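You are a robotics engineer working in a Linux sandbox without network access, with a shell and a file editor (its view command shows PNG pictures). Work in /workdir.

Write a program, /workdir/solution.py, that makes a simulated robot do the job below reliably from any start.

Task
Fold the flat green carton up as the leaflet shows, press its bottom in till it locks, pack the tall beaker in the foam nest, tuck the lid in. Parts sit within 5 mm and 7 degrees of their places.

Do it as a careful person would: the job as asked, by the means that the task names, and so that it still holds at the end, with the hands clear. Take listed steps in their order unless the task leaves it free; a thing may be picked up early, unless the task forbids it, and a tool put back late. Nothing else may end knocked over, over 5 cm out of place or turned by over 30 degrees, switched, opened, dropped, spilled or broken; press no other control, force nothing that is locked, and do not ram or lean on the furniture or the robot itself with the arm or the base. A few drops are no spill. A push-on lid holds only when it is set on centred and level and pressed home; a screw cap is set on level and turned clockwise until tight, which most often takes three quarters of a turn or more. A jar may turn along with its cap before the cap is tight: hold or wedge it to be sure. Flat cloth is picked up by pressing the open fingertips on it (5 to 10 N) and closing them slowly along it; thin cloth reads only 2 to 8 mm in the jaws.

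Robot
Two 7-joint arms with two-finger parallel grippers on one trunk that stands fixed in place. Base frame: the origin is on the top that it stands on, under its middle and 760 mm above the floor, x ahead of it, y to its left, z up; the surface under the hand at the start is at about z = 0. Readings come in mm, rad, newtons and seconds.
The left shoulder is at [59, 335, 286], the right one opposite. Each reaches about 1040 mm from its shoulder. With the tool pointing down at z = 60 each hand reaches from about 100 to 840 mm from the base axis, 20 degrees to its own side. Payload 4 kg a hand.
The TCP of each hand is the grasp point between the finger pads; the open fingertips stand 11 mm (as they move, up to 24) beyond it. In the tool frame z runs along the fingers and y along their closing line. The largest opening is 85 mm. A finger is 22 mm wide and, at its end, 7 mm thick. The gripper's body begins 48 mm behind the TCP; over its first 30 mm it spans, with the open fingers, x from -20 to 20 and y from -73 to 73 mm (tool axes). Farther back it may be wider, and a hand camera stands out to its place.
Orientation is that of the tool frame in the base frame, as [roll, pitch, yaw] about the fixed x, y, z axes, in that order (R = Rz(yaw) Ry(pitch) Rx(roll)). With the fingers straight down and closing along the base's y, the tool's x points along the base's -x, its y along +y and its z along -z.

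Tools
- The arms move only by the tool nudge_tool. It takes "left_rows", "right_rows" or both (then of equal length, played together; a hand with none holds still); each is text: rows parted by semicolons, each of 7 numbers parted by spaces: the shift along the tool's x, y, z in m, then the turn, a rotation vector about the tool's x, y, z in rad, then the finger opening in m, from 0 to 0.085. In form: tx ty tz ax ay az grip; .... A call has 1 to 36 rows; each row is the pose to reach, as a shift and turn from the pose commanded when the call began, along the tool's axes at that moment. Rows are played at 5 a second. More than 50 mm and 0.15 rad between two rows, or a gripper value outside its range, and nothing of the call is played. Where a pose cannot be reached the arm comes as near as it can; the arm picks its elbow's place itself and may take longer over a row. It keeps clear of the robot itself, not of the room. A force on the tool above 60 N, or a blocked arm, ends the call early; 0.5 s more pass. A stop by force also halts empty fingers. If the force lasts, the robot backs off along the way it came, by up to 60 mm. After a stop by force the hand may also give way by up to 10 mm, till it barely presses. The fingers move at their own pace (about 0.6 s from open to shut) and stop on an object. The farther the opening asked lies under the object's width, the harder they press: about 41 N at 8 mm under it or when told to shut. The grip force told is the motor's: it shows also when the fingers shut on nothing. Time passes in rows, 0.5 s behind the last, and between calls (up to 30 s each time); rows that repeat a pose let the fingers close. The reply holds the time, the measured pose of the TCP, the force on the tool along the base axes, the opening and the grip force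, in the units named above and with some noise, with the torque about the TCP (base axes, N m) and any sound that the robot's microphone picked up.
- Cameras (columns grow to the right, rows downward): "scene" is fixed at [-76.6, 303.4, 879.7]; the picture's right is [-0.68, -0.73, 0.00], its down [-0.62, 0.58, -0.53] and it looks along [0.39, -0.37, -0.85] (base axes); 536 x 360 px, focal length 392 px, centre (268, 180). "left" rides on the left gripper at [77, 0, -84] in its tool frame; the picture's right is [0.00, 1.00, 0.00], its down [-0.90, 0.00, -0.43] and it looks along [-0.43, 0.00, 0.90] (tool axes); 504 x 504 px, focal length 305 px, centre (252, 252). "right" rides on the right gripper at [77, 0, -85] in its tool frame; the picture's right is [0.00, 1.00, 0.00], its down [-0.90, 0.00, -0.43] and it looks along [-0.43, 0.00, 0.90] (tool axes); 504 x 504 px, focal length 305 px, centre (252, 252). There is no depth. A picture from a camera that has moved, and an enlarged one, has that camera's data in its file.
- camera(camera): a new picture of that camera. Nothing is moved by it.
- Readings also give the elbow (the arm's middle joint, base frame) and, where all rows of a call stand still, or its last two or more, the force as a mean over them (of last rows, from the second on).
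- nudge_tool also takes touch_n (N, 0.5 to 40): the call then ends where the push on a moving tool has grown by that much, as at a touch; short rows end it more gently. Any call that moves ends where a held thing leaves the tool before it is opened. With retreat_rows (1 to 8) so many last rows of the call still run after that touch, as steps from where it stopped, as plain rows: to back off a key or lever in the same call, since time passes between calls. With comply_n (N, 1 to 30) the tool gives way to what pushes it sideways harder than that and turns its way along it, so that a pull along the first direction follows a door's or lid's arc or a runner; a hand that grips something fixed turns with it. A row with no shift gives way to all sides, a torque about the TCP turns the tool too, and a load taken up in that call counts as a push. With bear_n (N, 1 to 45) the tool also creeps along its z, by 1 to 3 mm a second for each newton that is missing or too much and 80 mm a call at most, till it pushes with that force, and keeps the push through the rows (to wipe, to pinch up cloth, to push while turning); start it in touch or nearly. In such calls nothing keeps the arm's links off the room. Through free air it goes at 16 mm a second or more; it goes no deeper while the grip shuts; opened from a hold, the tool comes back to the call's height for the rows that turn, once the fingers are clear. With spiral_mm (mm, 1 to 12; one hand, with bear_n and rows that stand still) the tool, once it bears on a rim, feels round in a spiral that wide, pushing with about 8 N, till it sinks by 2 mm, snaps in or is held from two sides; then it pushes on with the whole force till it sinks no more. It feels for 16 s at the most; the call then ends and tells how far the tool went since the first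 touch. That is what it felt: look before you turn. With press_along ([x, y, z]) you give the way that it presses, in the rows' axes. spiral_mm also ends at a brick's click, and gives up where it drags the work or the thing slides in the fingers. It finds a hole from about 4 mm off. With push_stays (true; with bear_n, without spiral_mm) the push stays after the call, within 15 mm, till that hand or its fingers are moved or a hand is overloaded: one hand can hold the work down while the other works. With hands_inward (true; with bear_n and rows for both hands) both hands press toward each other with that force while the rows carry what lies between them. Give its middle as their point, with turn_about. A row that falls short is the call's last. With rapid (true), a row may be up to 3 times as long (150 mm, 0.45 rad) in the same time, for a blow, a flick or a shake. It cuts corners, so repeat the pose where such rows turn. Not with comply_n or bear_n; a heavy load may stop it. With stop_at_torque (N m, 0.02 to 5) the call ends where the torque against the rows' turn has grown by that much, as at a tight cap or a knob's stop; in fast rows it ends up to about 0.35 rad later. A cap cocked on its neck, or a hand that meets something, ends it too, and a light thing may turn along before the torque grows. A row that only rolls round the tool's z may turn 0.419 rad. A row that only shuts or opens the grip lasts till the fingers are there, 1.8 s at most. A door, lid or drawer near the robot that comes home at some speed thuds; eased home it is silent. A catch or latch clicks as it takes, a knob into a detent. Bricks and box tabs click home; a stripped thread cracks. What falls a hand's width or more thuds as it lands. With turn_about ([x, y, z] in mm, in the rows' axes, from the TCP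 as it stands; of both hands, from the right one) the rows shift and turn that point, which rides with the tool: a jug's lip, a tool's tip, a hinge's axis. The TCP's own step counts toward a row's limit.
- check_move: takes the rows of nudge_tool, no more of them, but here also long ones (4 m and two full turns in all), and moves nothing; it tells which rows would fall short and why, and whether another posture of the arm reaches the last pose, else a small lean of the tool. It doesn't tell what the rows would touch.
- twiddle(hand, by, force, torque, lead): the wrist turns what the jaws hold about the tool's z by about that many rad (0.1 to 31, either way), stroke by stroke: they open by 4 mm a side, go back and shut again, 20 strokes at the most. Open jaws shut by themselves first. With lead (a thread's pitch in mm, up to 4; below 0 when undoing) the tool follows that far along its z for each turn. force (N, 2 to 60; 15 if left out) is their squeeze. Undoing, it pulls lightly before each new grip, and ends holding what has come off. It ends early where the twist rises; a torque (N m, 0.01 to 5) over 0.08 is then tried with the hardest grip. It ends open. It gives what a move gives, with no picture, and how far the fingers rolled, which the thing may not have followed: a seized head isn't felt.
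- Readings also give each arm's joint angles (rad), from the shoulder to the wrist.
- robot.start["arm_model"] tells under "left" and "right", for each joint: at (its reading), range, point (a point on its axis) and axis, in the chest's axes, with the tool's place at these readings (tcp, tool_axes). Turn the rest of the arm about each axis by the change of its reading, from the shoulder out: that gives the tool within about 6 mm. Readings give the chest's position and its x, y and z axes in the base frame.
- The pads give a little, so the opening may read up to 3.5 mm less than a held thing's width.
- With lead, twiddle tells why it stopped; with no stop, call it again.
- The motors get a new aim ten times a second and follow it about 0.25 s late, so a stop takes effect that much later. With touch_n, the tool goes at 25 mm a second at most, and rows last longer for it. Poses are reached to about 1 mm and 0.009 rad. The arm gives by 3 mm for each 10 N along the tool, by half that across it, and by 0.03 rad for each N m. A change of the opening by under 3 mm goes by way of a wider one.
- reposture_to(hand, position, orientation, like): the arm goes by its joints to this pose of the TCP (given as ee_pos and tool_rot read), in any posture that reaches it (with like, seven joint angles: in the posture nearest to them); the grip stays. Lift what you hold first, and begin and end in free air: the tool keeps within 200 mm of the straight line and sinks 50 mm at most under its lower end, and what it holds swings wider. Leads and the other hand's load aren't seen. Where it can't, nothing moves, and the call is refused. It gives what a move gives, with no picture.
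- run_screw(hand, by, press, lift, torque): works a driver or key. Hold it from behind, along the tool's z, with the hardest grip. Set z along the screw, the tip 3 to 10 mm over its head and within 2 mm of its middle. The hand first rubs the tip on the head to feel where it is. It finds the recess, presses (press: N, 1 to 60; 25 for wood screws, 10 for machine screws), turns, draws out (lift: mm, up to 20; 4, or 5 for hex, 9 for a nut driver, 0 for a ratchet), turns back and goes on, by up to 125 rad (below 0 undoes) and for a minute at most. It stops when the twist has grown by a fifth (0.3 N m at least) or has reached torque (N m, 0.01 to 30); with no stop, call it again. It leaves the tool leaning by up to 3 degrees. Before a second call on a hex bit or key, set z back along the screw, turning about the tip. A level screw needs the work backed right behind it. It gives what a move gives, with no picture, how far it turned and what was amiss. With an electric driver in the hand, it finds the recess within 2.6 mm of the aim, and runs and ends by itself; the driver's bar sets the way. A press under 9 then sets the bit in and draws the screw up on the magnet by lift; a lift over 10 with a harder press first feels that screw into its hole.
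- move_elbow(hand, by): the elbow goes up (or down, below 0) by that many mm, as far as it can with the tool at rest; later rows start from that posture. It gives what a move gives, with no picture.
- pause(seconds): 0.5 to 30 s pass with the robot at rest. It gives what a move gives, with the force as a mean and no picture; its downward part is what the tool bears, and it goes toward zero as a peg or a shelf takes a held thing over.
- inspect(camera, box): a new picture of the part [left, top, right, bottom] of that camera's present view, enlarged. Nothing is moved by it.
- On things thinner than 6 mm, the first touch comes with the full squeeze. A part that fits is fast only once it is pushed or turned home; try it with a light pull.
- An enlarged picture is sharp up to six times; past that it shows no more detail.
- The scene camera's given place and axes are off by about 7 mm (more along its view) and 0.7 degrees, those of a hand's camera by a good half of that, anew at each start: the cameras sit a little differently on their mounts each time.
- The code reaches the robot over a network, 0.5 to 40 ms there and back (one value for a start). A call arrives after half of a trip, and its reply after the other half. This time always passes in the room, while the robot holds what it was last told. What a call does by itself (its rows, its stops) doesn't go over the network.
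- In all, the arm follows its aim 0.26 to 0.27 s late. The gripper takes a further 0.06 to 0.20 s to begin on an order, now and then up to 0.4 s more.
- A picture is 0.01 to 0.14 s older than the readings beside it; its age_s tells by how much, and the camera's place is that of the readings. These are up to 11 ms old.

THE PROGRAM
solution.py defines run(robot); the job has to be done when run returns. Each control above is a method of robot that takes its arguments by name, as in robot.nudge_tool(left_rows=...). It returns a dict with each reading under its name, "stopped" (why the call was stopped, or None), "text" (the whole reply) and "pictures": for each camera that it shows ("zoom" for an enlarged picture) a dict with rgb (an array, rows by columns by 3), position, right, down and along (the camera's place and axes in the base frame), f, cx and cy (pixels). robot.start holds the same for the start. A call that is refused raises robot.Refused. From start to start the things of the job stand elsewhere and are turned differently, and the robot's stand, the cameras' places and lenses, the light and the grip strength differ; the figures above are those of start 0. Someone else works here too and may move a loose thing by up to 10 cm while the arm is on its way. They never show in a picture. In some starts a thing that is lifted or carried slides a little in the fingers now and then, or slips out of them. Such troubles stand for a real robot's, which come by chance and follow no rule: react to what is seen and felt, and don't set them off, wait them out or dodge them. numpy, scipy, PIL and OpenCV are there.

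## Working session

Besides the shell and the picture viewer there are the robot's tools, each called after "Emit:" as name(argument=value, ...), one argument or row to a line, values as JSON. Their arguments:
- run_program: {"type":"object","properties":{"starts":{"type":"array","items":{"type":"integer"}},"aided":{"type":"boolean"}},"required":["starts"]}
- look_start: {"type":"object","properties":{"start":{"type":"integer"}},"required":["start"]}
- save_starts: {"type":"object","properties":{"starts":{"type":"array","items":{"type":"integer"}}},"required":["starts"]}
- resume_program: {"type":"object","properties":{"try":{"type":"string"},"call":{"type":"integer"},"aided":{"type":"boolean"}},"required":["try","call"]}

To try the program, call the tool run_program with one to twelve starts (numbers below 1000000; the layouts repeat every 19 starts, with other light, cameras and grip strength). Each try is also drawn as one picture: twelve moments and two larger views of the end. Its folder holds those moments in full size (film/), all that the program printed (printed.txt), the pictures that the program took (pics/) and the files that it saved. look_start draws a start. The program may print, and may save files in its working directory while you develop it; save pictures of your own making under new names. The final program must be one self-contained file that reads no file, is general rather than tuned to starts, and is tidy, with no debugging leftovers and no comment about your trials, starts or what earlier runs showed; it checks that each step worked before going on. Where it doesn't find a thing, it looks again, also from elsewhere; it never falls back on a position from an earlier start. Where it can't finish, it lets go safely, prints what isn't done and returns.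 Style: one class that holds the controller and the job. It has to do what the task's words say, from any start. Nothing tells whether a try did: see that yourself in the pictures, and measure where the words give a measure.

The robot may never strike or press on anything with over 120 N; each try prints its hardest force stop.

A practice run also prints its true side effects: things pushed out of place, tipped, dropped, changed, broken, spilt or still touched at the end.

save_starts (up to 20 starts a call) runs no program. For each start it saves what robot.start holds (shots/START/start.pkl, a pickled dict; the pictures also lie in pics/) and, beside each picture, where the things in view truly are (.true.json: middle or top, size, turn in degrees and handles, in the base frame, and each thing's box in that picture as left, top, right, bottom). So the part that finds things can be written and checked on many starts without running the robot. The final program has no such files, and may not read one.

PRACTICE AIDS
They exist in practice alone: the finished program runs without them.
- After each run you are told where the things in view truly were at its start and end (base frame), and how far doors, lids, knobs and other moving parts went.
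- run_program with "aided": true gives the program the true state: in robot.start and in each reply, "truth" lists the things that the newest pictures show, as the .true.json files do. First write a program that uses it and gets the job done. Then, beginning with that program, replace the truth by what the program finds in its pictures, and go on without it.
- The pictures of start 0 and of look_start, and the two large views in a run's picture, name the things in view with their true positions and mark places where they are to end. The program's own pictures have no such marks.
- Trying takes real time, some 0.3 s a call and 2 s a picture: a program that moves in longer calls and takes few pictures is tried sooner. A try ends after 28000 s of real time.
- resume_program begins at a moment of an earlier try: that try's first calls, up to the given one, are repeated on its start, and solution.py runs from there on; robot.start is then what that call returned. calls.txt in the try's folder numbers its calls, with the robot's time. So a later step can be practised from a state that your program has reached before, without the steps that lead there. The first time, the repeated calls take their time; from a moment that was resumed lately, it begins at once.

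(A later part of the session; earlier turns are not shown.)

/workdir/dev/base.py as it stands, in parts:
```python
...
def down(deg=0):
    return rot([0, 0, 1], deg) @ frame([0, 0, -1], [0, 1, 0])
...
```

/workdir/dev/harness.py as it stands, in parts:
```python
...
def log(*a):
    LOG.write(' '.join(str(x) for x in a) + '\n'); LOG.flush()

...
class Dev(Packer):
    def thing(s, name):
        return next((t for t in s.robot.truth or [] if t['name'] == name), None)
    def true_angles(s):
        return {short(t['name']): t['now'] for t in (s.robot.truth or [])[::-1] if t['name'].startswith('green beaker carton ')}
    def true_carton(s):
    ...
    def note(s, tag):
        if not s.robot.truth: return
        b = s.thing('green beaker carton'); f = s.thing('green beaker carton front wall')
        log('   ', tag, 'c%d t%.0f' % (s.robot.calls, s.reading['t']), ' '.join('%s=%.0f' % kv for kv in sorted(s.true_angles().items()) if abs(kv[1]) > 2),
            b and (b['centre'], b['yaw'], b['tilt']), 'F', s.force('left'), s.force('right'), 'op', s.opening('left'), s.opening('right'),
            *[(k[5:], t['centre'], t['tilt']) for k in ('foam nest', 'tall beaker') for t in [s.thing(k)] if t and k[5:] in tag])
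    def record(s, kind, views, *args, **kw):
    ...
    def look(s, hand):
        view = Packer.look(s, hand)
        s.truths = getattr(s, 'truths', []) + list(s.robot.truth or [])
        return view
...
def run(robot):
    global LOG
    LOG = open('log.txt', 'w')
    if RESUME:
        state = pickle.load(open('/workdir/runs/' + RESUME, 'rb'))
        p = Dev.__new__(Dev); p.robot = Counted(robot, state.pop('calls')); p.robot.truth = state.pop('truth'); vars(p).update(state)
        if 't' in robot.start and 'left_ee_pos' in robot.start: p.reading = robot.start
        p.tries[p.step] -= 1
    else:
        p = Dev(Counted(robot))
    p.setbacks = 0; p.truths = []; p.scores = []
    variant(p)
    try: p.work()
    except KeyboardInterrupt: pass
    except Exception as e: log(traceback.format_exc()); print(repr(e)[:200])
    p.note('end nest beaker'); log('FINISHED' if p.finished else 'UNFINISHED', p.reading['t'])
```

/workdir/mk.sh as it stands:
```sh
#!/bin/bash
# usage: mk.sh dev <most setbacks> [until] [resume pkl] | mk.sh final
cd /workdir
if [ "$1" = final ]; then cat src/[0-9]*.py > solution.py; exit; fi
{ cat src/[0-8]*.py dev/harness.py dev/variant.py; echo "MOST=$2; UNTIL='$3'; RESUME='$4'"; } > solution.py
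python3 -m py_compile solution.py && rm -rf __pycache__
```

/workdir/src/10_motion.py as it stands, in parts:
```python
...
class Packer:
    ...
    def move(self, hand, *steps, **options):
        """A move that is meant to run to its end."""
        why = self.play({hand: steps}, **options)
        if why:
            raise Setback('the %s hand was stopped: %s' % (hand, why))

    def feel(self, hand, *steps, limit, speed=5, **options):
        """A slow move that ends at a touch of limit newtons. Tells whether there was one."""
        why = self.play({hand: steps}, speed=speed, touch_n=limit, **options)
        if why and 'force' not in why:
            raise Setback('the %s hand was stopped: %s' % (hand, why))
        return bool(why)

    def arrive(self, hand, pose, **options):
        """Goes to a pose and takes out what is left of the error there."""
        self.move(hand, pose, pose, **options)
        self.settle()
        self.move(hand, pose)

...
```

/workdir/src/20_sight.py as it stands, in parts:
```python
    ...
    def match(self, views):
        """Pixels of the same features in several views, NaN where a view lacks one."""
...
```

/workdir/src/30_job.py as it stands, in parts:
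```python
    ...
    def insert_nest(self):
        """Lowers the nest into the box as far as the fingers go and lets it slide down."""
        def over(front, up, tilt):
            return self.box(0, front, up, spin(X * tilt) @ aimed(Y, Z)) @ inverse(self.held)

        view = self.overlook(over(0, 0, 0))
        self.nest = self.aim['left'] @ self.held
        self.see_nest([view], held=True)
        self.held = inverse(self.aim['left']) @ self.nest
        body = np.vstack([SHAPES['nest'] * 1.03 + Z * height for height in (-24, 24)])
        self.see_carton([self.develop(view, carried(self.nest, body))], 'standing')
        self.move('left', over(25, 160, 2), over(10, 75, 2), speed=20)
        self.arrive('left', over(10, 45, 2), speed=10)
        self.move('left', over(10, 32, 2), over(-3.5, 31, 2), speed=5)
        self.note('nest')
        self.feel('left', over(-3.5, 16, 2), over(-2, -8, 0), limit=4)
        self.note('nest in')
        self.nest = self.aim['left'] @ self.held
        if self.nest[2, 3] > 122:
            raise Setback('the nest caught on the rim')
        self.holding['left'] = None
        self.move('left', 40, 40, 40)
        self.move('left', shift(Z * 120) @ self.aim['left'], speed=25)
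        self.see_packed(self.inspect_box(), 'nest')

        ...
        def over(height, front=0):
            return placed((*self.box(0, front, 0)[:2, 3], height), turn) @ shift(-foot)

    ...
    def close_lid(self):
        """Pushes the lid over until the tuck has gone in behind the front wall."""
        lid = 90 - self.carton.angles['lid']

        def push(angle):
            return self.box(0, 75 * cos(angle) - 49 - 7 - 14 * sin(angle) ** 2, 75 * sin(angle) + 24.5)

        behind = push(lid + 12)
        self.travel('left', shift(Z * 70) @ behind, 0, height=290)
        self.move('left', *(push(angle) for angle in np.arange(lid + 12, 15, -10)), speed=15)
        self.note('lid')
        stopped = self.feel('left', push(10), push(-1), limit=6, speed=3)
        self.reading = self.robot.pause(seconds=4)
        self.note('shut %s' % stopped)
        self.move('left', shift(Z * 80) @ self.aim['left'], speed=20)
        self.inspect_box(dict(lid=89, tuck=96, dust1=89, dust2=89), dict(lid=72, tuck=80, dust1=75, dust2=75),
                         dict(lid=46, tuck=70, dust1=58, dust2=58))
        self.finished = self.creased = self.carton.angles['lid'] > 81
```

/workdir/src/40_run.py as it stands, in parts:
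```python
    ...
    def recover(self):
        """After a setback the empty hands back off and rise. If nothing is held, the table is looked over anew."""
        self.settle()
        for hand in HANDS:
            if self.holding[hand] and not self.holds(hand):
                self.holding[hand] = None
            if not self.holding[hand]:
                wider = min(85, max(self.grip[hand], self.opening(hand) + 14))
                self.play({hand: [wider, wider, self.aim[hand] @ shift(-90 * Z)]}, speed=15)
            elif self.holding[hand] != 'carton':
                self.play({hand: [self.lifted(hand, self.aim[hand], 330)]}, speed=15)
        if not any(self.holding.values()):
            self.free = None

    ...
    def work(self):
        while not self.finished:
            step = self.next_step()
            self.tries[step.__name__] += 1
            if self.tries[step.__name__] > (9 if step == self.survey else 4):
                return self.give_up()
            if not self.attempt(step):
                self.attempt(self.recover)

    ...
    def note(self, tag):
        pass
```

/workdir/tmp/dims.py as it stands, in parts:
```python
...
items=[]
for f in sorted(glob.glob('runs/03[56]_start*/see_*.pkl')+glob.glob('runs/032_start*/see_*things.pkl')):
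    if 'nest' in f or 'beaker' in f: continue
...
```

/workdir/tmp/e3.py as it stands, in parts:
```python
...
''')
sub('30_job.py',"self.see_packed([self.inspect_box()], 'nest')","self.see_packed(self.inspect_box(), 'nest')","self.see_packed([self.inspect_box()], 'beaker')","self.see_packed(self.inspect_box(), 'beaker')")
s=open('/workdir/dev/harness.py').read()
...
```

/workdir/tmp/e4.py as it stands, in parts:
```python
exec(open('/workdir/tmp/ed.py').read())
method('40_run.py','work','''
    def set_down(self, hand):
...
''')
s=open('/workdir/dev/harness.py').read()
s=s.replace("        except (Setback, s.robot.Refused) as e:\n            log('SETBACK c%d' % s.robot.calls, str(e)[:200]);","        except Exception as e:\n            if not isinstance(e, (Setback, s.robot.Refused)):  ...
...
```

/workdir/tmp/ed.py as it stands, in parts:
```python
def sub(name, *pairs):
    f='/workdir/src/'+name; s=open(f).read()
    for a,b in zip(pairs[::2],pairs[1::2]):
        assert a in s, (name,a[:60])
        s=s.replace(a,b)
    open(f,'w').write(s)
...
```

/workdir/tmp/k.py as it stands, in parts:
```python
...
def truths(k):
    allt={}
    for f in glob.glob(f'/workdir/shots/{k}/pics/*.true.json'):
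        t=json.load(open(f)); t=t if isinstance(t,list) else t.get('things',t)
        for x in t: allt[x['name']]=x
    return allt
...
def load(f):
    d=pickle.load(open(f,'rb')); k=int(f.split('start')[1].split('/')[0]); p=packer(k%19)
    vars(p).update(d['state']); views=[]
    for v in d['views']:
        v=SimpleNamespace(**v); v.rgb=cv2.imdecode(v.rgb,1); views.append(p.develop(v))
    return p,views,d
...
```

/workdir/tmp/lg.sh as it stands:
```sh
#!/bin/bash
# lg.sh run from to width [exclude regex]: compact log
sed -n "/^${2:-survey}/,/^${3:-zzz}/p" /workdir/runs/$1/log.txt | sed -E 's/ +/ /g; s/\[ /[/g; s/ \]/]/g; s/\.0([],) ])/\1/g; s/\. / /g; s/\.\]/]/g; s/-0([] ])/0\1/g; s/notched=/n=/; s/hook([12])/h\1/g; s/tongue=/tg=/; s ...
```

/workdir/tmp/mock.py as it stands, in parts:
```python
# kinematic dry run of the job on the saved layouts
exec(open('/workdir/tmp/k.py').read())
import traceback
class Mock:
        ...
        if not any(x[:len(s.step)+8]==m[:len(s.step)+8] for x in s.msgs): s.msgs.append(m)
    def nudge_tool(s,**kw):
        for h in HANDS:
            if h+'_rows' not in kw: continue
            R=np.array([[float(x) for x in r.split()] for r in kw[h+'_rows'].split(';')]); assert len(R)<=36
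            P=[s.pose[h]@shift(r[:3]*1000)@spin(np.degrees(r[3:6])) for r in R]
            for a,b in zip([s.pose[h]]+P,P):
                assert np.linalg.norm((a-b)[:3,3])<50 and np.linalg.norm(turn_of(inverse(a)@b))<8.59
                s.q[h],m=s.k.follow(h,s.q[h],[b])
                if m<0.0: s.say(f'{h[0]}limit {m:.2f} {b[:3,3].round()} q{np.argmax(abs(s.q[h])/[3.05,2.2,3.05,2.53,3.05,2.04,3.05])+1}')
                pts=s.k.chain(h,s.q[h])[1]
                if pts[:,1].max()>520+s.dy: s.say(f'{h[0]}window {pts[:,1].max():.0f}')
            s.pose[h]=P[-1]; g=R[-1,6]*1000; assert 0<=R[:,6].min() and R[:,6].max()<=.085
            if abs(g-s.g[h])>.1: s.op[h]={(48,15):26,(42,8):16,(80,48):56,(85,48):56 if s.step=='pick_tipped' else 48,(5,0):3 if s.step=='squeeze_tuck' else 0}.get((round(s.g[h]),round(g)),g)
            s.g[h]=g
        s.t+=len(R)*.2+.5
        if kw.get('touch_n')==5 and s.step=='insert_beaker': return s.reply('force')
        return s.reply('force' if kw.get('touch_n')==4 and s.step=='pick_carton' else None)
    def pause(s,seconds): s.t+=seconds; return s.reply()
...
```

```bash
cd /workdir && cp -r src tmp/src_v2; for s in 9 10 16; do tmp/lg.sh 041_start$s pick_nest pick_beaker 190 'pick_'; done | sed -E 's/d1=[-0-9]+ d2=[-0-9]+ //; s/ nudge_tool//' | head -70
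```

```text
 see c137 nest 0.96/116 nest [0.8 -1.1 -0.2] 1 0 0
insert_nest 143
 see c147 nest held 0.76/30 moved [0 -1 0] nest 0 0 2 2
 see c147 st 0.95/121 moved 0
 nest c152 ([386,130,60],179,90) ('nest',[385,177,152],2)
 nest in c154 ([385,127,60],179,90) ('nest',[386,176,142],3)
SETBACK c154 the nest caught on the rim
 fail nest beaker c154 ([385,127,60],179,90) ('nest',[386,176,142],3) ('beaker',[340,-157,54],0)
recover 154
insert_nest 157
 see c160 nest held 0.82/36 nest [-1.3 -0.3 0.3] 0 1 1
 see c160 st 0.94/120 moved [0 0 -7]
 nest c165 ([385,126,60],179,90) ('nest',[386,174,146],2)
 nest in c166 ([385,126,60],179,90) F 0 [0.2 -1 -0.2] ('nest',[385,175,108],1)
 see c171 st 0.96/223 moved [0 0 -1] err 0 0
 see c146 nest 0.96/109 nest 0 0 1 0
insert_nest 152
 see c155 nest held 0.57/18 moved [0 -1 1] nest [-1.1 0.2 0.2] -1 1 1
 see c155 st 0.94/126 moved [0 0 -1]
 nest c160 ([388,163,60],-180,90) F [0.2 0.5 1] 0 ('nest',[388,211,151],2)
 nest in c162 ([388,163,60],-180,90) ('nest',[388,211,143],3)
SETBACK c162 the nest caught on the rim
 fail nest beaker c162 ([388,163,60],-180,90) ('nest',[388,211,143],3) ('beaker',[326,-71,54],0)
recover 162
insert_nest 165
 see c168 nest held 0.57/18 moved [1 0 0] nest [-1.2 0.1 -0.2] -1 1 2
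 see c168 st 0.93/123 moved [1 0 -3]
 nest c173 ([388,161,60],-179,90) ('nest',[387,209,153],2)
 nest in c174 ([388,161,60],-179,90) ('nest',[388,211,113],1)
 see c179 st 0.95/221 moved [1 0 -2] err [-1.2 0.3 0.3] 0
 see c136 nest 0.96/115 moved [-1 1 0] nest 0 0 1 0
insert_nest 142
 see c146 nest held 0.70/26 moved [2 -1 0] nest [-1.4 -0.4 -0.5] -1 1 1
 see c146 st 0.93/95 moved [-1 0 -1]
 nest c151 lid=-2 ([385,165,60],180,90) ('nest',[385,213,152],3)
 nest in c153 lid=-2 ([384,163,60],179,90) ('nest',[385,212,140],4)
SETBACK c153 the nest caught on the rim
 fail nest beaker c153 lid=-2 ([384,163,60],179,90) ('nest',[385,212,140],4) ('beaker',[303,-68,54],0)
recover 153
insert_nest 156
 see c159 nest held 0.70/26 moved [-1 0 1] nest [-1.7 -0.5 0] 0 2 2
 see c159 st 0.93/99 moved [0 0 -3]
 nest c164 lid=-2 ([384,162,60],179,90) F [-0.9 0.2 -1] 0 ('nest',[384,209,152],2)
 nest in c166 lid=-2 ([384,161,60],179,90) ('nest',[385,209,141],3)
SETBACK c166 the nest caught on the rim
 fail nest beaker c166 lid=-2 ([384,161,60],179,90) ('nest',[385,209,141],3) ('beaker',[303,-68,54],0)
recover 166
 call 169 ['right hand out of reach,approached as far as the arm can: row 6 (row 6: joint 6 at its end (1 is at the shoulder); short by 8 mm and 0 rad)']
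 SHORT [('right',[-0.25,0.11,-0.03,0.97,-0,2.05,-0.13],array([378.1,-401.2,540.7]))]
insert_nest 170
 see c173 nest held 0.79/33 moved [0 -1 -1] nest [-1.9 -0.9 -0.7] 0 1 1
 see c173 st 0.94/100 moved [0 0 -2]
 nest c178 lid=-2 ([384,160,60],178,90) ('nest',[385,207,152],2)
 nest in c179 lid=-2 ([384,159,60],179,90) F 0 [0.4 0.1 1.4] ('nest',[384,209,113],0)
 see c184 st 0.96/226 moved [-1 0 -1] err 0 [0 1 0]
```

```bash
cd /workdir && for s in 0 1 5 9 10 11 12 13 14 15 16 17; do echo -n "$s: "; grep -E '^[a-z_]+ call' runs/041_start$s/log.txt | awk '{printf "%s ",$1}' | sed 's/survey pick_carton open_tube fold_bottom stand_box flare_flaps pick_nest/S/; s/pick_beaker insert_beaker bend_tuck fold_dust_flaps squeeze_tuck close_lid/E/'; grep -cE '^    (notched|hook|jam|tongue) ' runs/041_start$s/log.txt; done; echo; grep -hE '^    (jam|t40|tongue) ' runs/041_start*/log.txt | sed -E 's/ +/ /g; s/ t[0-9]+ / /; s/dust[12]=[-0-9]+ //g; s/lid=[-0-9]+ //; s/\(\[.*\) F/F/; s/ op.*//; s/\] \[.*//; s/hook/h/g; s/notched/n/; s/tongue/tg/g; s/tube/tb/; s/None //' | paste - - | head -20; grep -H 'call .* nudge_tool\|reposture\|SHORT' runs/041_start*/log.txt | sed -E 's/runs.041_start//; s/.log.txt: +call//; s/nudge_tool//; s/the commanded pose.*//' | grep -v 'stopped in row.*force\|left the tool' | cut -c1-200 | head -20
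```

```text
0: S insert_nest E 4
1: S insert_nest E 4
5: S insert_nest E 4
9: S insert_nest recover insert_nest E 4
10: S insert_nest recover insert_nest E 4
11: S insert_nest E 4
12: S insert_nest pick_beaker insert_beaker bend_tuck fold_dust_flaps squeeze_tuck squeeze_tuck close_lid 4
13: S insert_nest E 4
14: S insert_nest pick_beaker insert_beaker bend_tuck fold_dust_flaps squeeze_tuck squeeze_tuck close_lid 4
15: S insert_nest E 4
16: S insert_nest recover insert_nest recover insert_nest E 4
17: S insert_nest E 4

 c95 t153 h1=93 h2=150 n=120 tg=38 tb=89 F [ 0.5 -1.2 -0.7	 tg c97 h1=129 h2=129 n=111 tg=122 tb=89 F [0.2 1.8 0.3
 c103 t170 h1=96 h2=147 n=120 tg=40 tb=89 F [0.2 0.1 0. 	 tg c105 h1=128 h2=128 n=110 tg=121 tb=90 F [-0.7 0.9 0.5
 c106 t172 h1=94 h2=88 n=92 tg=40 tb=89 F [ 1.6 0.6 -0.1	 tg c108 h1=126 h2=126 n=120 tg=119 tb=89 F [0. 0.4 0.7
 c93 t147 h1=93 h2=147 n=120 tg=40 tb=89 F [0.2 0.2 0.1	 tg c95 h1=125 h2=125 n=120 tg=119 tb=89 F [0.7 0.2 0.7
 c93 t145 h1=93 h2=88 n=91 tg=40 tb=89 F [-0.1 0. -0.8	 tg c95 h1=125 h2=126 n=120 tg=119 tb=89 F [-0.2 1.2 -0.4
 c94 t145 h1=92 h2=92 n=91 tg=43 tb=90 F [ 1.5 -0.3 -0.5	 tg c96 h1=130 h2=130 n=112 tg=123 tb=90 F [0. 1.7 0.1
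 c94 t155 h1=95 h2=148 n=120 tg=41 tb=89 F [ 0.5 0.3 -0.3	 tg c96 h1=127 h2=127 n=109 tg=120 tb=90 F [-0.2 0.9 0.2
 c93 t146 h1=93 h2=93 n=91 tg=41 tb=90 F [0.6 0.5 0.5	 tg c95 h1=129 h2=129 n=110 tg=121 tb=90 F [-0.6 1.1 0.5
 c95 t149 h1=94 h2=152 n=120 tg=39 tb=89 F [-0.1 0.5 -0.2	 tg c97 h1=129 h2=129 n=111 tg=121 tb=89 F [0.1 0.3 0.6
 c112 t184 h1=98 h2=148 n=120 tg=42 tb=89 F [ 0.3 -0.2 0. 	 tg c114 h1=129 h2=130 n=112 tg=122 tb=89 F [1. 1. 0.1
 c105 t174 h1=91 h2=85 n=90 tg=37 tb=91 F [-1.1 0.4 -0.9	 tg c107 h1=120 h2=120 n=120 tg=115 tb=89 F [0. 0.3 0.1
 c95 t147 h1=92 h2=93 n=92 tg=43 tb=91 F [0.2 0.5 0.7	 tg c97 h1=126 h2=126 n=109 tg=119 tb=90 F [ 0.1 0.8 -0.4
0 151  ['heard: thud']
10 25 reposture_to []
14 20 reposture_to []
16 169  ['right hand out of reach, approached as far as the arm can: row 6 (row 6: joint 6 at its end (1 is at the shoulder); short by 8.0 mm and 0.0 rad)']
16/log.txt:      SHORT [('right', [-0.25, 0.11, -0.03, 0.97, -0.0, 2.05, -0.13], array([ 378.1, -401.2,  540.7]))]
5 20 reposture_to []
```

```bash
cd /workdir && cat > tmp/mv.py <<'EOF'
import re,sys,glob
# large moves, large errors and low supports in the logs
for f in sorted(glob.glob('runs/%s_start*/log.txt'%sys.argv[1]),key=lambda f:int(f.split('start')[1].split('/')[0])):
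    step=''
    for l in open(f):
        if re.match(r'[a-z_]+ call',l): step=l.split()[0]
        if not l.startswith('    see'): continue
        why=''
        for key,lim in (('moved',8),('err',2.6),('nest',2.6),('beaker',2.6)):
            m=re.search(key+r' \[([^\]]*)\]',l)
            if m and max(abs(float(x)) for x in m.group(1).split())>lim: why+=key[0]
        s=re.findall(r'(0\.\d\d)/(\d+)',l)
        if s and float(max(s,key=lambda x:int(x[1]))[0])<0.55: why+='s'
        if why: print(f.split('start')[1].split('/')[0],step,why,re.sub(r' +',' ',l.strip()).replace('[ ','[').replace('. ',' ').replace('.]',']')[4:int(sys.argv[2]) if sys.argv[2:] else 130])
EOF
python3 tmp/mv.py 041
```

```text
0 fold_bottom s c78 cart held 0.51/70 0.52/72 0.52/72 moved [2 -1 0] err [0.9 -0.7 -0.6] [0 -0 0] notched=90
5 pick_carton m c30 cart lying 0.97/196 moved [9 12 0] err [0.1 -1.6 -1.2] [0 0 -1]
5 pick_carton e c33 cart lying 0.82/65 moved [-1 -1 0] err [-0.6 -2.9 -1.1] [0 0 -0]
5 insert_nest s c153 nest held 0.52/16 moved [0 -1 1] nest [-0.7 0.7 0.8] 1 1 1
9 survey b c21 thin 0.99 0.99 0.75 err [0.4 -0 0.3] [0 -0 -0] nest [0.8 -0.6 0.2] 1 1 0 beaker [-0.4 -0.9 -5 ] 1 0
9 open_tube m c42 cart lifted 0.97/353 moved [-1 -2 -10] err [0.3 -1 -1.5] [0 0 -0]
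10 survey b c21 thin 0.98 0.99 0.73 err [-0.6 -0.6 -0.5] [-0 1 -0] nest [-0.1 0.3 -0.4] 0 1 0 beaker [0.6 0.3 -3.1] 1 0
12 survey b c20 thin 0.99 0.99 0.85 err [-0.5 1.1 0.1] [1 0 1] nest [0.1 0.2 0.6] 0 1 0 beaker [1.1 -0.4 -4.4] 1 0
12 open_tube m c40 cart lifted 0.97/341 moved [-1 2 -9] err [-0.4 -0.2 -0.6] [-0 -0 -0]
13 survey b c19 thin 0.99 0.99 0.68 err [0.1 -1.5 -0.3] [-0 0 -1] nest [-0.2 0.1 0.8] 0 1 0 beaker [0.3 0.9 -4.4] 1 0
13 pick_carton e c25 cart lying 0.80/63 moved [-1 -1 0] err [-0.5 -2.9 -0.2] [-0 0 -1]
14 open_tube m c41 cart lifted 0.98/347 moved [-2 1 -10] err [-0 -0.6 -0.9] [-0 0 0]
15 survey nb c19 thin 0.99 0.94 0.69 err [-0.5 0.3 -1.1] [-0 -0 -0] nest [2.8 -0.1 -1.4] 0 6 0 beaker [0.7 -0.1 -9.4] 3 0
15 open_tube e c40 cart lifted 0.97/353 moved [-0 -5 -8] err [-1.3 -2.8 -2 ] [0 0 -0]
15 fold_bottom e c76 cart held 0.69/142 0.67/135 0.68/136 moved [0 3 -1] err [1.1 3.3 -0.3] [0 -0 -1] notched=87 dust1=-15(-8)
15 insert_nest s c142 nest held 0.42/9 moved [0 -1 1] nest [-0.4 0.8 1.3] -2 2 4
16 survey b c20 thin 0.98 0.99 0.74 err [0 0.1 0.7] [0 -0 -0] nest [0.1 1.4 -0.2] 0 1 0 beaker [-1.2 0.3 -6.6] 1 0
```

```bash
cd /workdir && for s in 12 14; do tmp/lg.sh 041_start$s bend_tuck zzz 150 'nudge_tool|pinch|^[a-z]' | sed -E 's/d[12]=[-0-9]+ //g; s/ F .*//; s/ c[0-9]+//' ; done; for s in 0 1 5 9 10 11 13 15 16 17; do grep -E '^    \(26, 0, 1\)' runs/041_start$s/log.txt | tail -1 | sed -E 's/.*\)\/([-0-9.]+).*tuck=([0-9]+).*/\1:\2/' ; done | tr '\n' ' '
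```

```text
 bent lid=-58 tuck=146 ([381,124,60],177,90)
 see st 0.95/216 0.80/154 moved [-1 0 -2] err 0 [1 0 0] lid=-35 tuck=84
 see st 0.97/175 0.78/120 0.78/120 err 0 [1 0 0] d2=52
 upright tuck=86 ([380,124,60],177,90)
 (10,23)/23.2 tuck=86 ([380,124,60],177,90) 
 (10,16)/19.1 tuck=87 ([381,124,60],177,90) 
 (21,16)/17 tuck=121 ([380,125,60],177,90) 
 (24,11,5)/19.1 tuck=88 ([381,126,60],177,90) 
 (26,5,2)/19.1 lid=-4 tuck=91 ([380,125,60],177,90)
 (26,0,1)/19.1 lid=-5 tuck=92 ([380,125,60],177,90)
 (26,0,1)/19.1 lid=-5 tuck=92 ([380,125,60],177,90)
 see st 0.97/181 0.97/180 moved [0 0 -2] err 0 [1 0 0] lid=-11 tuck=88
 upright tuck=86 ([380,125,60],177,90)
 (10,23)/23 tuck=86 ([380,125,60],177,90) 
 (10,16)/19.6 tuck=87 ([380,126,60],177,90) 
 (21,16)/17.5 tuck=119 ([380,129,60],177,90) 
 (24,11,5)/10.1 tuck=152 ([380,131,60],177,90) 
 (26,5,2)/4.1 tuck=170 ([380,131,60],177,90) 
 (26,0,1)/3.1 tuck=172 ([380,129,60],177,89)
 (26,0,1)/3.1 tuck=172 ([380,129,60],177,89)
 see st 0.97/180 0.96/174 moved [1 0 0] err 0 [1 0 0] lid=-10 tuck=101
 lid lid=65 tuck=100 ([380,129,60],177,90)
 shut False lid=89 tuck=100 ([380,129,60],177,90) 
 see st 0.91/56 0.90/56 0.88/55 moved [1 0 -1] err [1.6 0.9 -2.2] [1 0 0] d1=75(89) d2=75(89) lid=85 tuck=79(100)
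 end nest beaker lid=89 tuck=100 None 
FINISHED 415.0
 bent lid=-57 tuck=145 ([340,221,60],176,90)
 see st 0.93/202 0.77/143 moved [0 0 -1] err 0 0 lid=-37 tuck=84
 see st 0.96/177 0.73/109 0.70/100 moved [0 0 1] err 0 0 d2=52
 upright lid=-3 tuck=86 ([339,222,60],176,90) 
 (10,23)/23.6 tuck=86 ([339,222,60],176,90) 
 (10,16)/19.2 tuck=86 ([339,222,60],176,90) 
 (21,16)/18.6 tuck=89 ([340,224,60],176,90) 
 (24,11,5)/18.6 lid=-3 tuck=91 ([339,224,60],176,90)
 (26,5,2)/18.6 lid=-5 tuck=92 ([339,224,60],176,90)
 (26,0,1)/18.6 lid=-6 tuck=93 ([339,224,60],176,90)
 (26,0,1)/18.6 lid=-6 tuck=93 ([339,224,60],176,90)
 see st 0.96/180 0.96/181 moved [0 0 -2] err 0 [0 1 0] lid=-12 tuck=88
 upright lid=-2 tuck=86 ([339,224,60],176,90) 
 (10,23)/23.7 tuck=86 ([339,224,60],176,90) 
 (10,16)/19 tuck=88 ([340,228,60],176,90) 
 (21,16)/16.6 tuck=123 ([340,228,60],176,90) 
 (24,11,5)/10.3 tuck=150 ([339,227,60],177,90) 
 (26,5,2)/5.7 tuck=165 ([339,227,60],177,90) 
 (26,0,1)/3.1 tuck=172 ([340,225,60],177,90) 
 (26,0,1)/3.1 tuck=172 ([340,225,60],177,90) 
 see st 0.96/177 0.95/177 moved [0 0 -3] err 0 0 lid=-11 tuck=91(99)
 lid lid=65 tuck=98 ([340,225,60],177,90) 
 shut False lid=89 tuck=96 ([340,225,60],177,90)
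 see st 0.91/56 0.90/57 0.88/56 moved [1 0 -1] err 0 0 d1=75(89) d2=75(89) lid=86 tuck=77(96)
 end nest beaker lid=89 tuck=96 ([340,225,60],177,90) ('nest',[342,273,27],2) ('beaker',[341,270,61],2)
FINISHED 425.9
3.0:172 3.4:172 3.1:172 3.4:172 2.9:172 3.2:172 3.3:172 3.3:172 3.3:172 3.2:172 
```

```bash
cd /workdir && for s in 0 1 5 9 10 11 13 15 16 17; do grep -E '^    (shut|end)' runs/041_start$s/log.txt | sed -E 's/.*(shut [A-Za-z]+|end).* lid=([0-9]+).* F (\[[^]]*\]).*/\1 \2 \3/' | tr '\n' ' '; grep -E 'see' runs/041_start$s/log.txt | tail -1 | sed -E 's/.*(lid=[0-9()]+).*/\1/'; done; for s in 5 10 14; do tmp/lg.sh 041_start$s survey open_tube 120 | grep -v ' see'; done; grep -n "reposture" -B3 runs/041_start10/calls.txt | cut -c1-200 | tail -5
```

```text
shut False 87 [ 0.3 -0.7  2.9] end 87 [-0.   0.2 -0. ] lid=85
shut False 90 [-0.1  0.   0.5] end 90 [-0.   0.2  0.1] lid=86
shut False 90 [-0.1 -0.1  0.2] end 90 [ 0.1 -0.   0.1] lid=86
shut False 90 [ 0.1 -0.1  0.1] end 88 [ 0.1 -0.3  0.3] lid=84
shut True 90 [-0.1  0.1  0.5] end 90 [ 0.  -0.2 -0.3] lid=86
shut False 90 [-0.1  0.1  0.6] end 90 [ 0.2 -0.1  0.1] lid=86
shut False 90 [0.  0.1 0.5] end 90 [ 0.   0.1 -0.1] lid=86
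shut False 89 [0.  0.1 0.3] end 89 [-0.2 -0.1  0.2] lid=86
shut False 90 [ 0.  -0.1  0.1] end 90 [0.2 0.  0. ] lid=86
shut False 89 [-0.1  0.1  0.2] end 89 [ 0.  -0.2  0.2] lid=86
survey 0
pick_carton 18
 call 20 reposture_to []
 plan (array([195.,30.,0]),1,0)
 plan (array([0.,0.,0]),1,-15)
open_tube 43
survey 0
pick_carton 21
 plan (array([165.,30.,0]),1,-15)
 call 25 reposture_to []
 plan (array([0.,0.,0]),1,-15)
open_tube 47
survey 0
pick_carton 18
 call 20 reposture_to []
 plan (array([0.,0.,0]),1,0)
open_tube 35
22-22 31.3 s nudge_tool
23-23 33.7 s nudge_tool
24-24 34.8 s nudge_tool
25:25 44.4 s reposture_to
```

View /workdir/runs/041_start0/film.png

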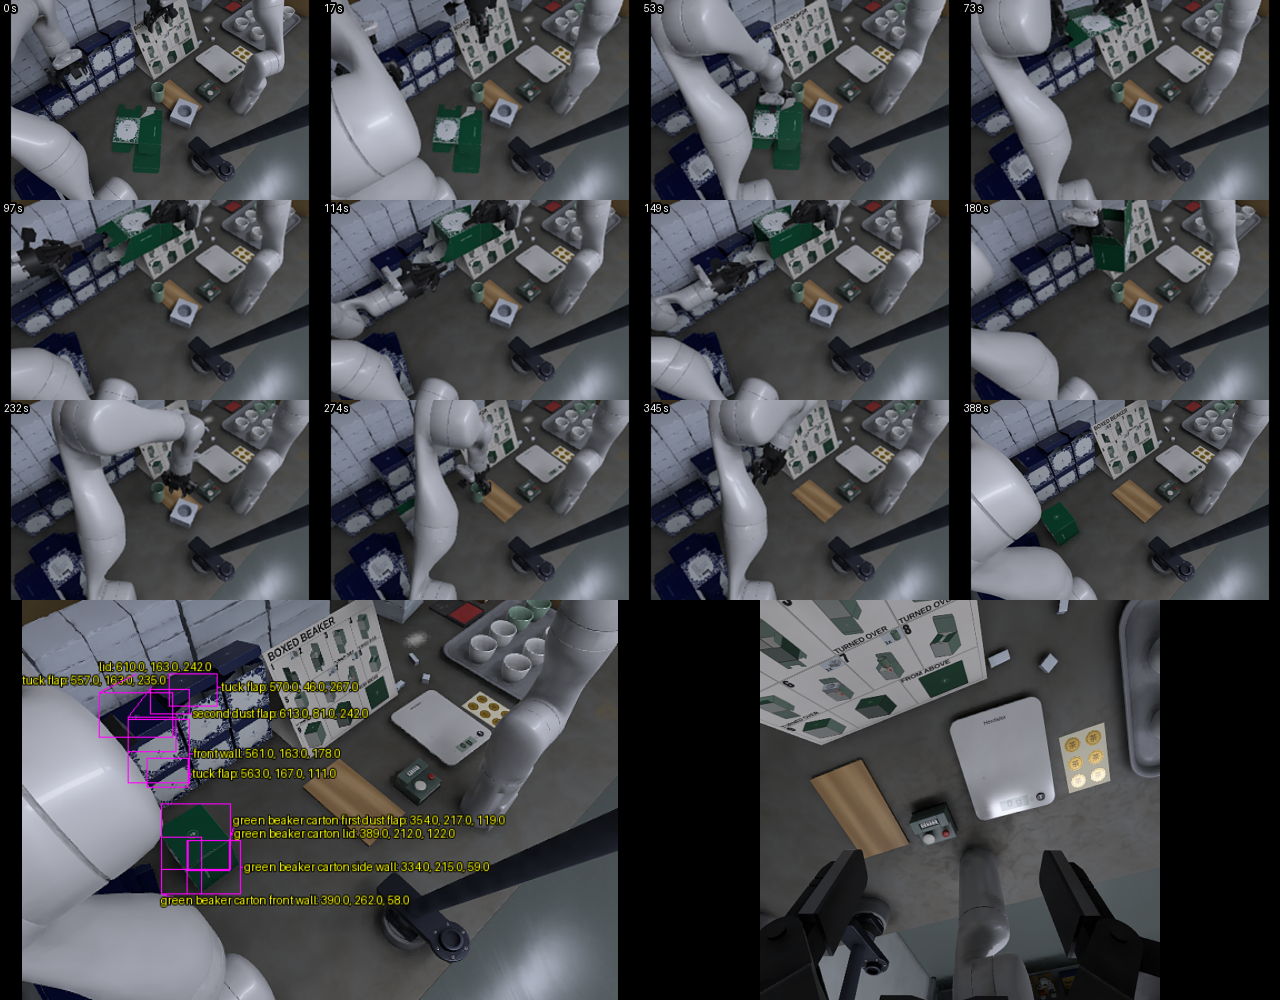

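```bash
cd /workdir && export OMP_NUM_THREADS=1 OPENBLAS_NUM_THREADS=1 && cat > tmp/moved.py <<'EOF'
exec(open('/workdir/tmp/k.py').read())
for r in sorted(glob.glob('runs/%s_start*'%sys.argv[1])):
    k=int(r.split('start')[1]); last={n:t['centre'] for n,t in truths(k%19).items() if n in('foam nest','tall beaker','green beaker carton')}
    for f in sorted(glob.glob(r+'/see_*.pkl')):
        d=pickle.load(open(f,'rb'))
        for n in ('foam nest','tall beaker','green beaker carton'):
            t=thing(d,n)
            if t and n in last and t['centre'][2]<58 and last[n][2]<58 and np.linalg.norm(np.subtract(t['centre'],last[n]))>6: print(k,f.split('/')[-1],d['step'],n,last[n],t['centre'])
            if t: last[n]=t['centre']
EOF
python3 tmp/moved.py '04[01]'; cat > tmp/e5.py <<'EOF'
exec(open('/workdir/tmp/ed.py').read())
sub('30_job.py',
"""        \"\"\"Lowers the nest into the box as far as the fingers go and lets it slide down.\"\"\"""",
"""        \"\"\"Lowers the nest into the box, its front edge first, as far as the fingers go and lets it slide down.\"\"\"""",
"""        self.move('left', over(25, 160, 2), over(10, 75, 2), speed=20)
        self.arrive('left', over(10, 45, 2), speed=10)
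        self.move('left', over(10, 32, 2), over(-3.5, 31, 2), speed=5)
        self.note('nest')
        self.feel('left', over(-3.5, 16, 2), over(-2, -8, 0), limit=4)
""","""        self.move('left', over(25, 160, 6), over(12, 75, 6), speed=20)
        self.arrive('left', over(12, 47, 6), speed=10)
        self.move('left', over(12, 35, 6), over(-0.5, 34, 6), speed=5)
        self.note('nest')
        self.feel('left', over(-0.5, 24.5, 6), over(3.5, 23.5, 6), over(3, 14, 6), over(0.5, 4, 2), over(0, -8, 0), limit=4, speed=3)
""",
"push(10), push(-1), limit=6, speed=3","push(10), push(-7), limit=6, speed=2")
sub('40_run.py',
"""            if not self.holding[hand]:
""","""            if self.aim[hand][2, 3] > 380 and 'carton' not in self.holding.values():
                continue
            if not self.holding[hand]:
""","else 4):","else 5):")
s=open('/workdir/dev/harness.py').read()
s=s.replace("    p.note('end nest beaker');","    if p.finished and p.robot.truth:\n        p.note('closed'); p.reading = p.robot.pause(seconds=15); p.look('left')\n    p.note('end nest beaker');")
open('/workdir/dev/harness.py','w').write(s)
EOF
python3 tmp/e5.py; python3 tmp/mock.py 14; ./mk.sh dev 5
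```

```text
3 see_178_beaker.pkl stand_beaker tall beaker [478.0, -95.0, 50.0] [296.0, 34.0, 46.0]
4 see_174_beaker.pkl stand_beaker tall beaker [320.0, -261.0, 29.0] [292.0, 5.0, 46.0]
7 see_030_carton.pkl pick_carton green beaker carton [310.0, 337.0, 0.0] [411.0, 308.0, 0.0]
8 see_031_carton.pkl pick_carton green beaker carton [366.0, 385.0, 0.0] [322.0, 356.0, 0.0]
8 see_204_carton.pkl insert_beaker foam nest [375.0, 26.0, 34.0] [377.0, 20.0, 33.0]
1 see_030_carton.pkl pick_carton green beaker carton [335.0, 315.0, 0.0] [406.0, 286.0, 0.0]
10 see_034_carton.pkl pick_carton green beaker carton [201.0, 145.0, 0.0] [363.0, 175.0, 0.0]
13 see_213_carton.pkl squeeze_tuck foam nest [384.0, 219.0, 27.0] [385.0, 226.0, 27.0]
17 see_030_carton.pkl pick_carton green beaker carton [349.0, 408.0, 0.0] [362.0, 409.0, 0.0]
17 see_038_carton.pkl pick_carton green beaker carton [362.0, 409.0, 0.0] [375.0, 409.0, 0.0]
17 see_207_carton.pkl bend_tuck foam nest [342.0, 277.0, 28.0] [343.0, 271.0, 28.0]
5 see_030_carton.pkl pick_carton green beaker carton [228.0, 299.0, 0.0] [415.0, 323.0, 0.0]
14 True 327 178 37 0,0,1,0
```

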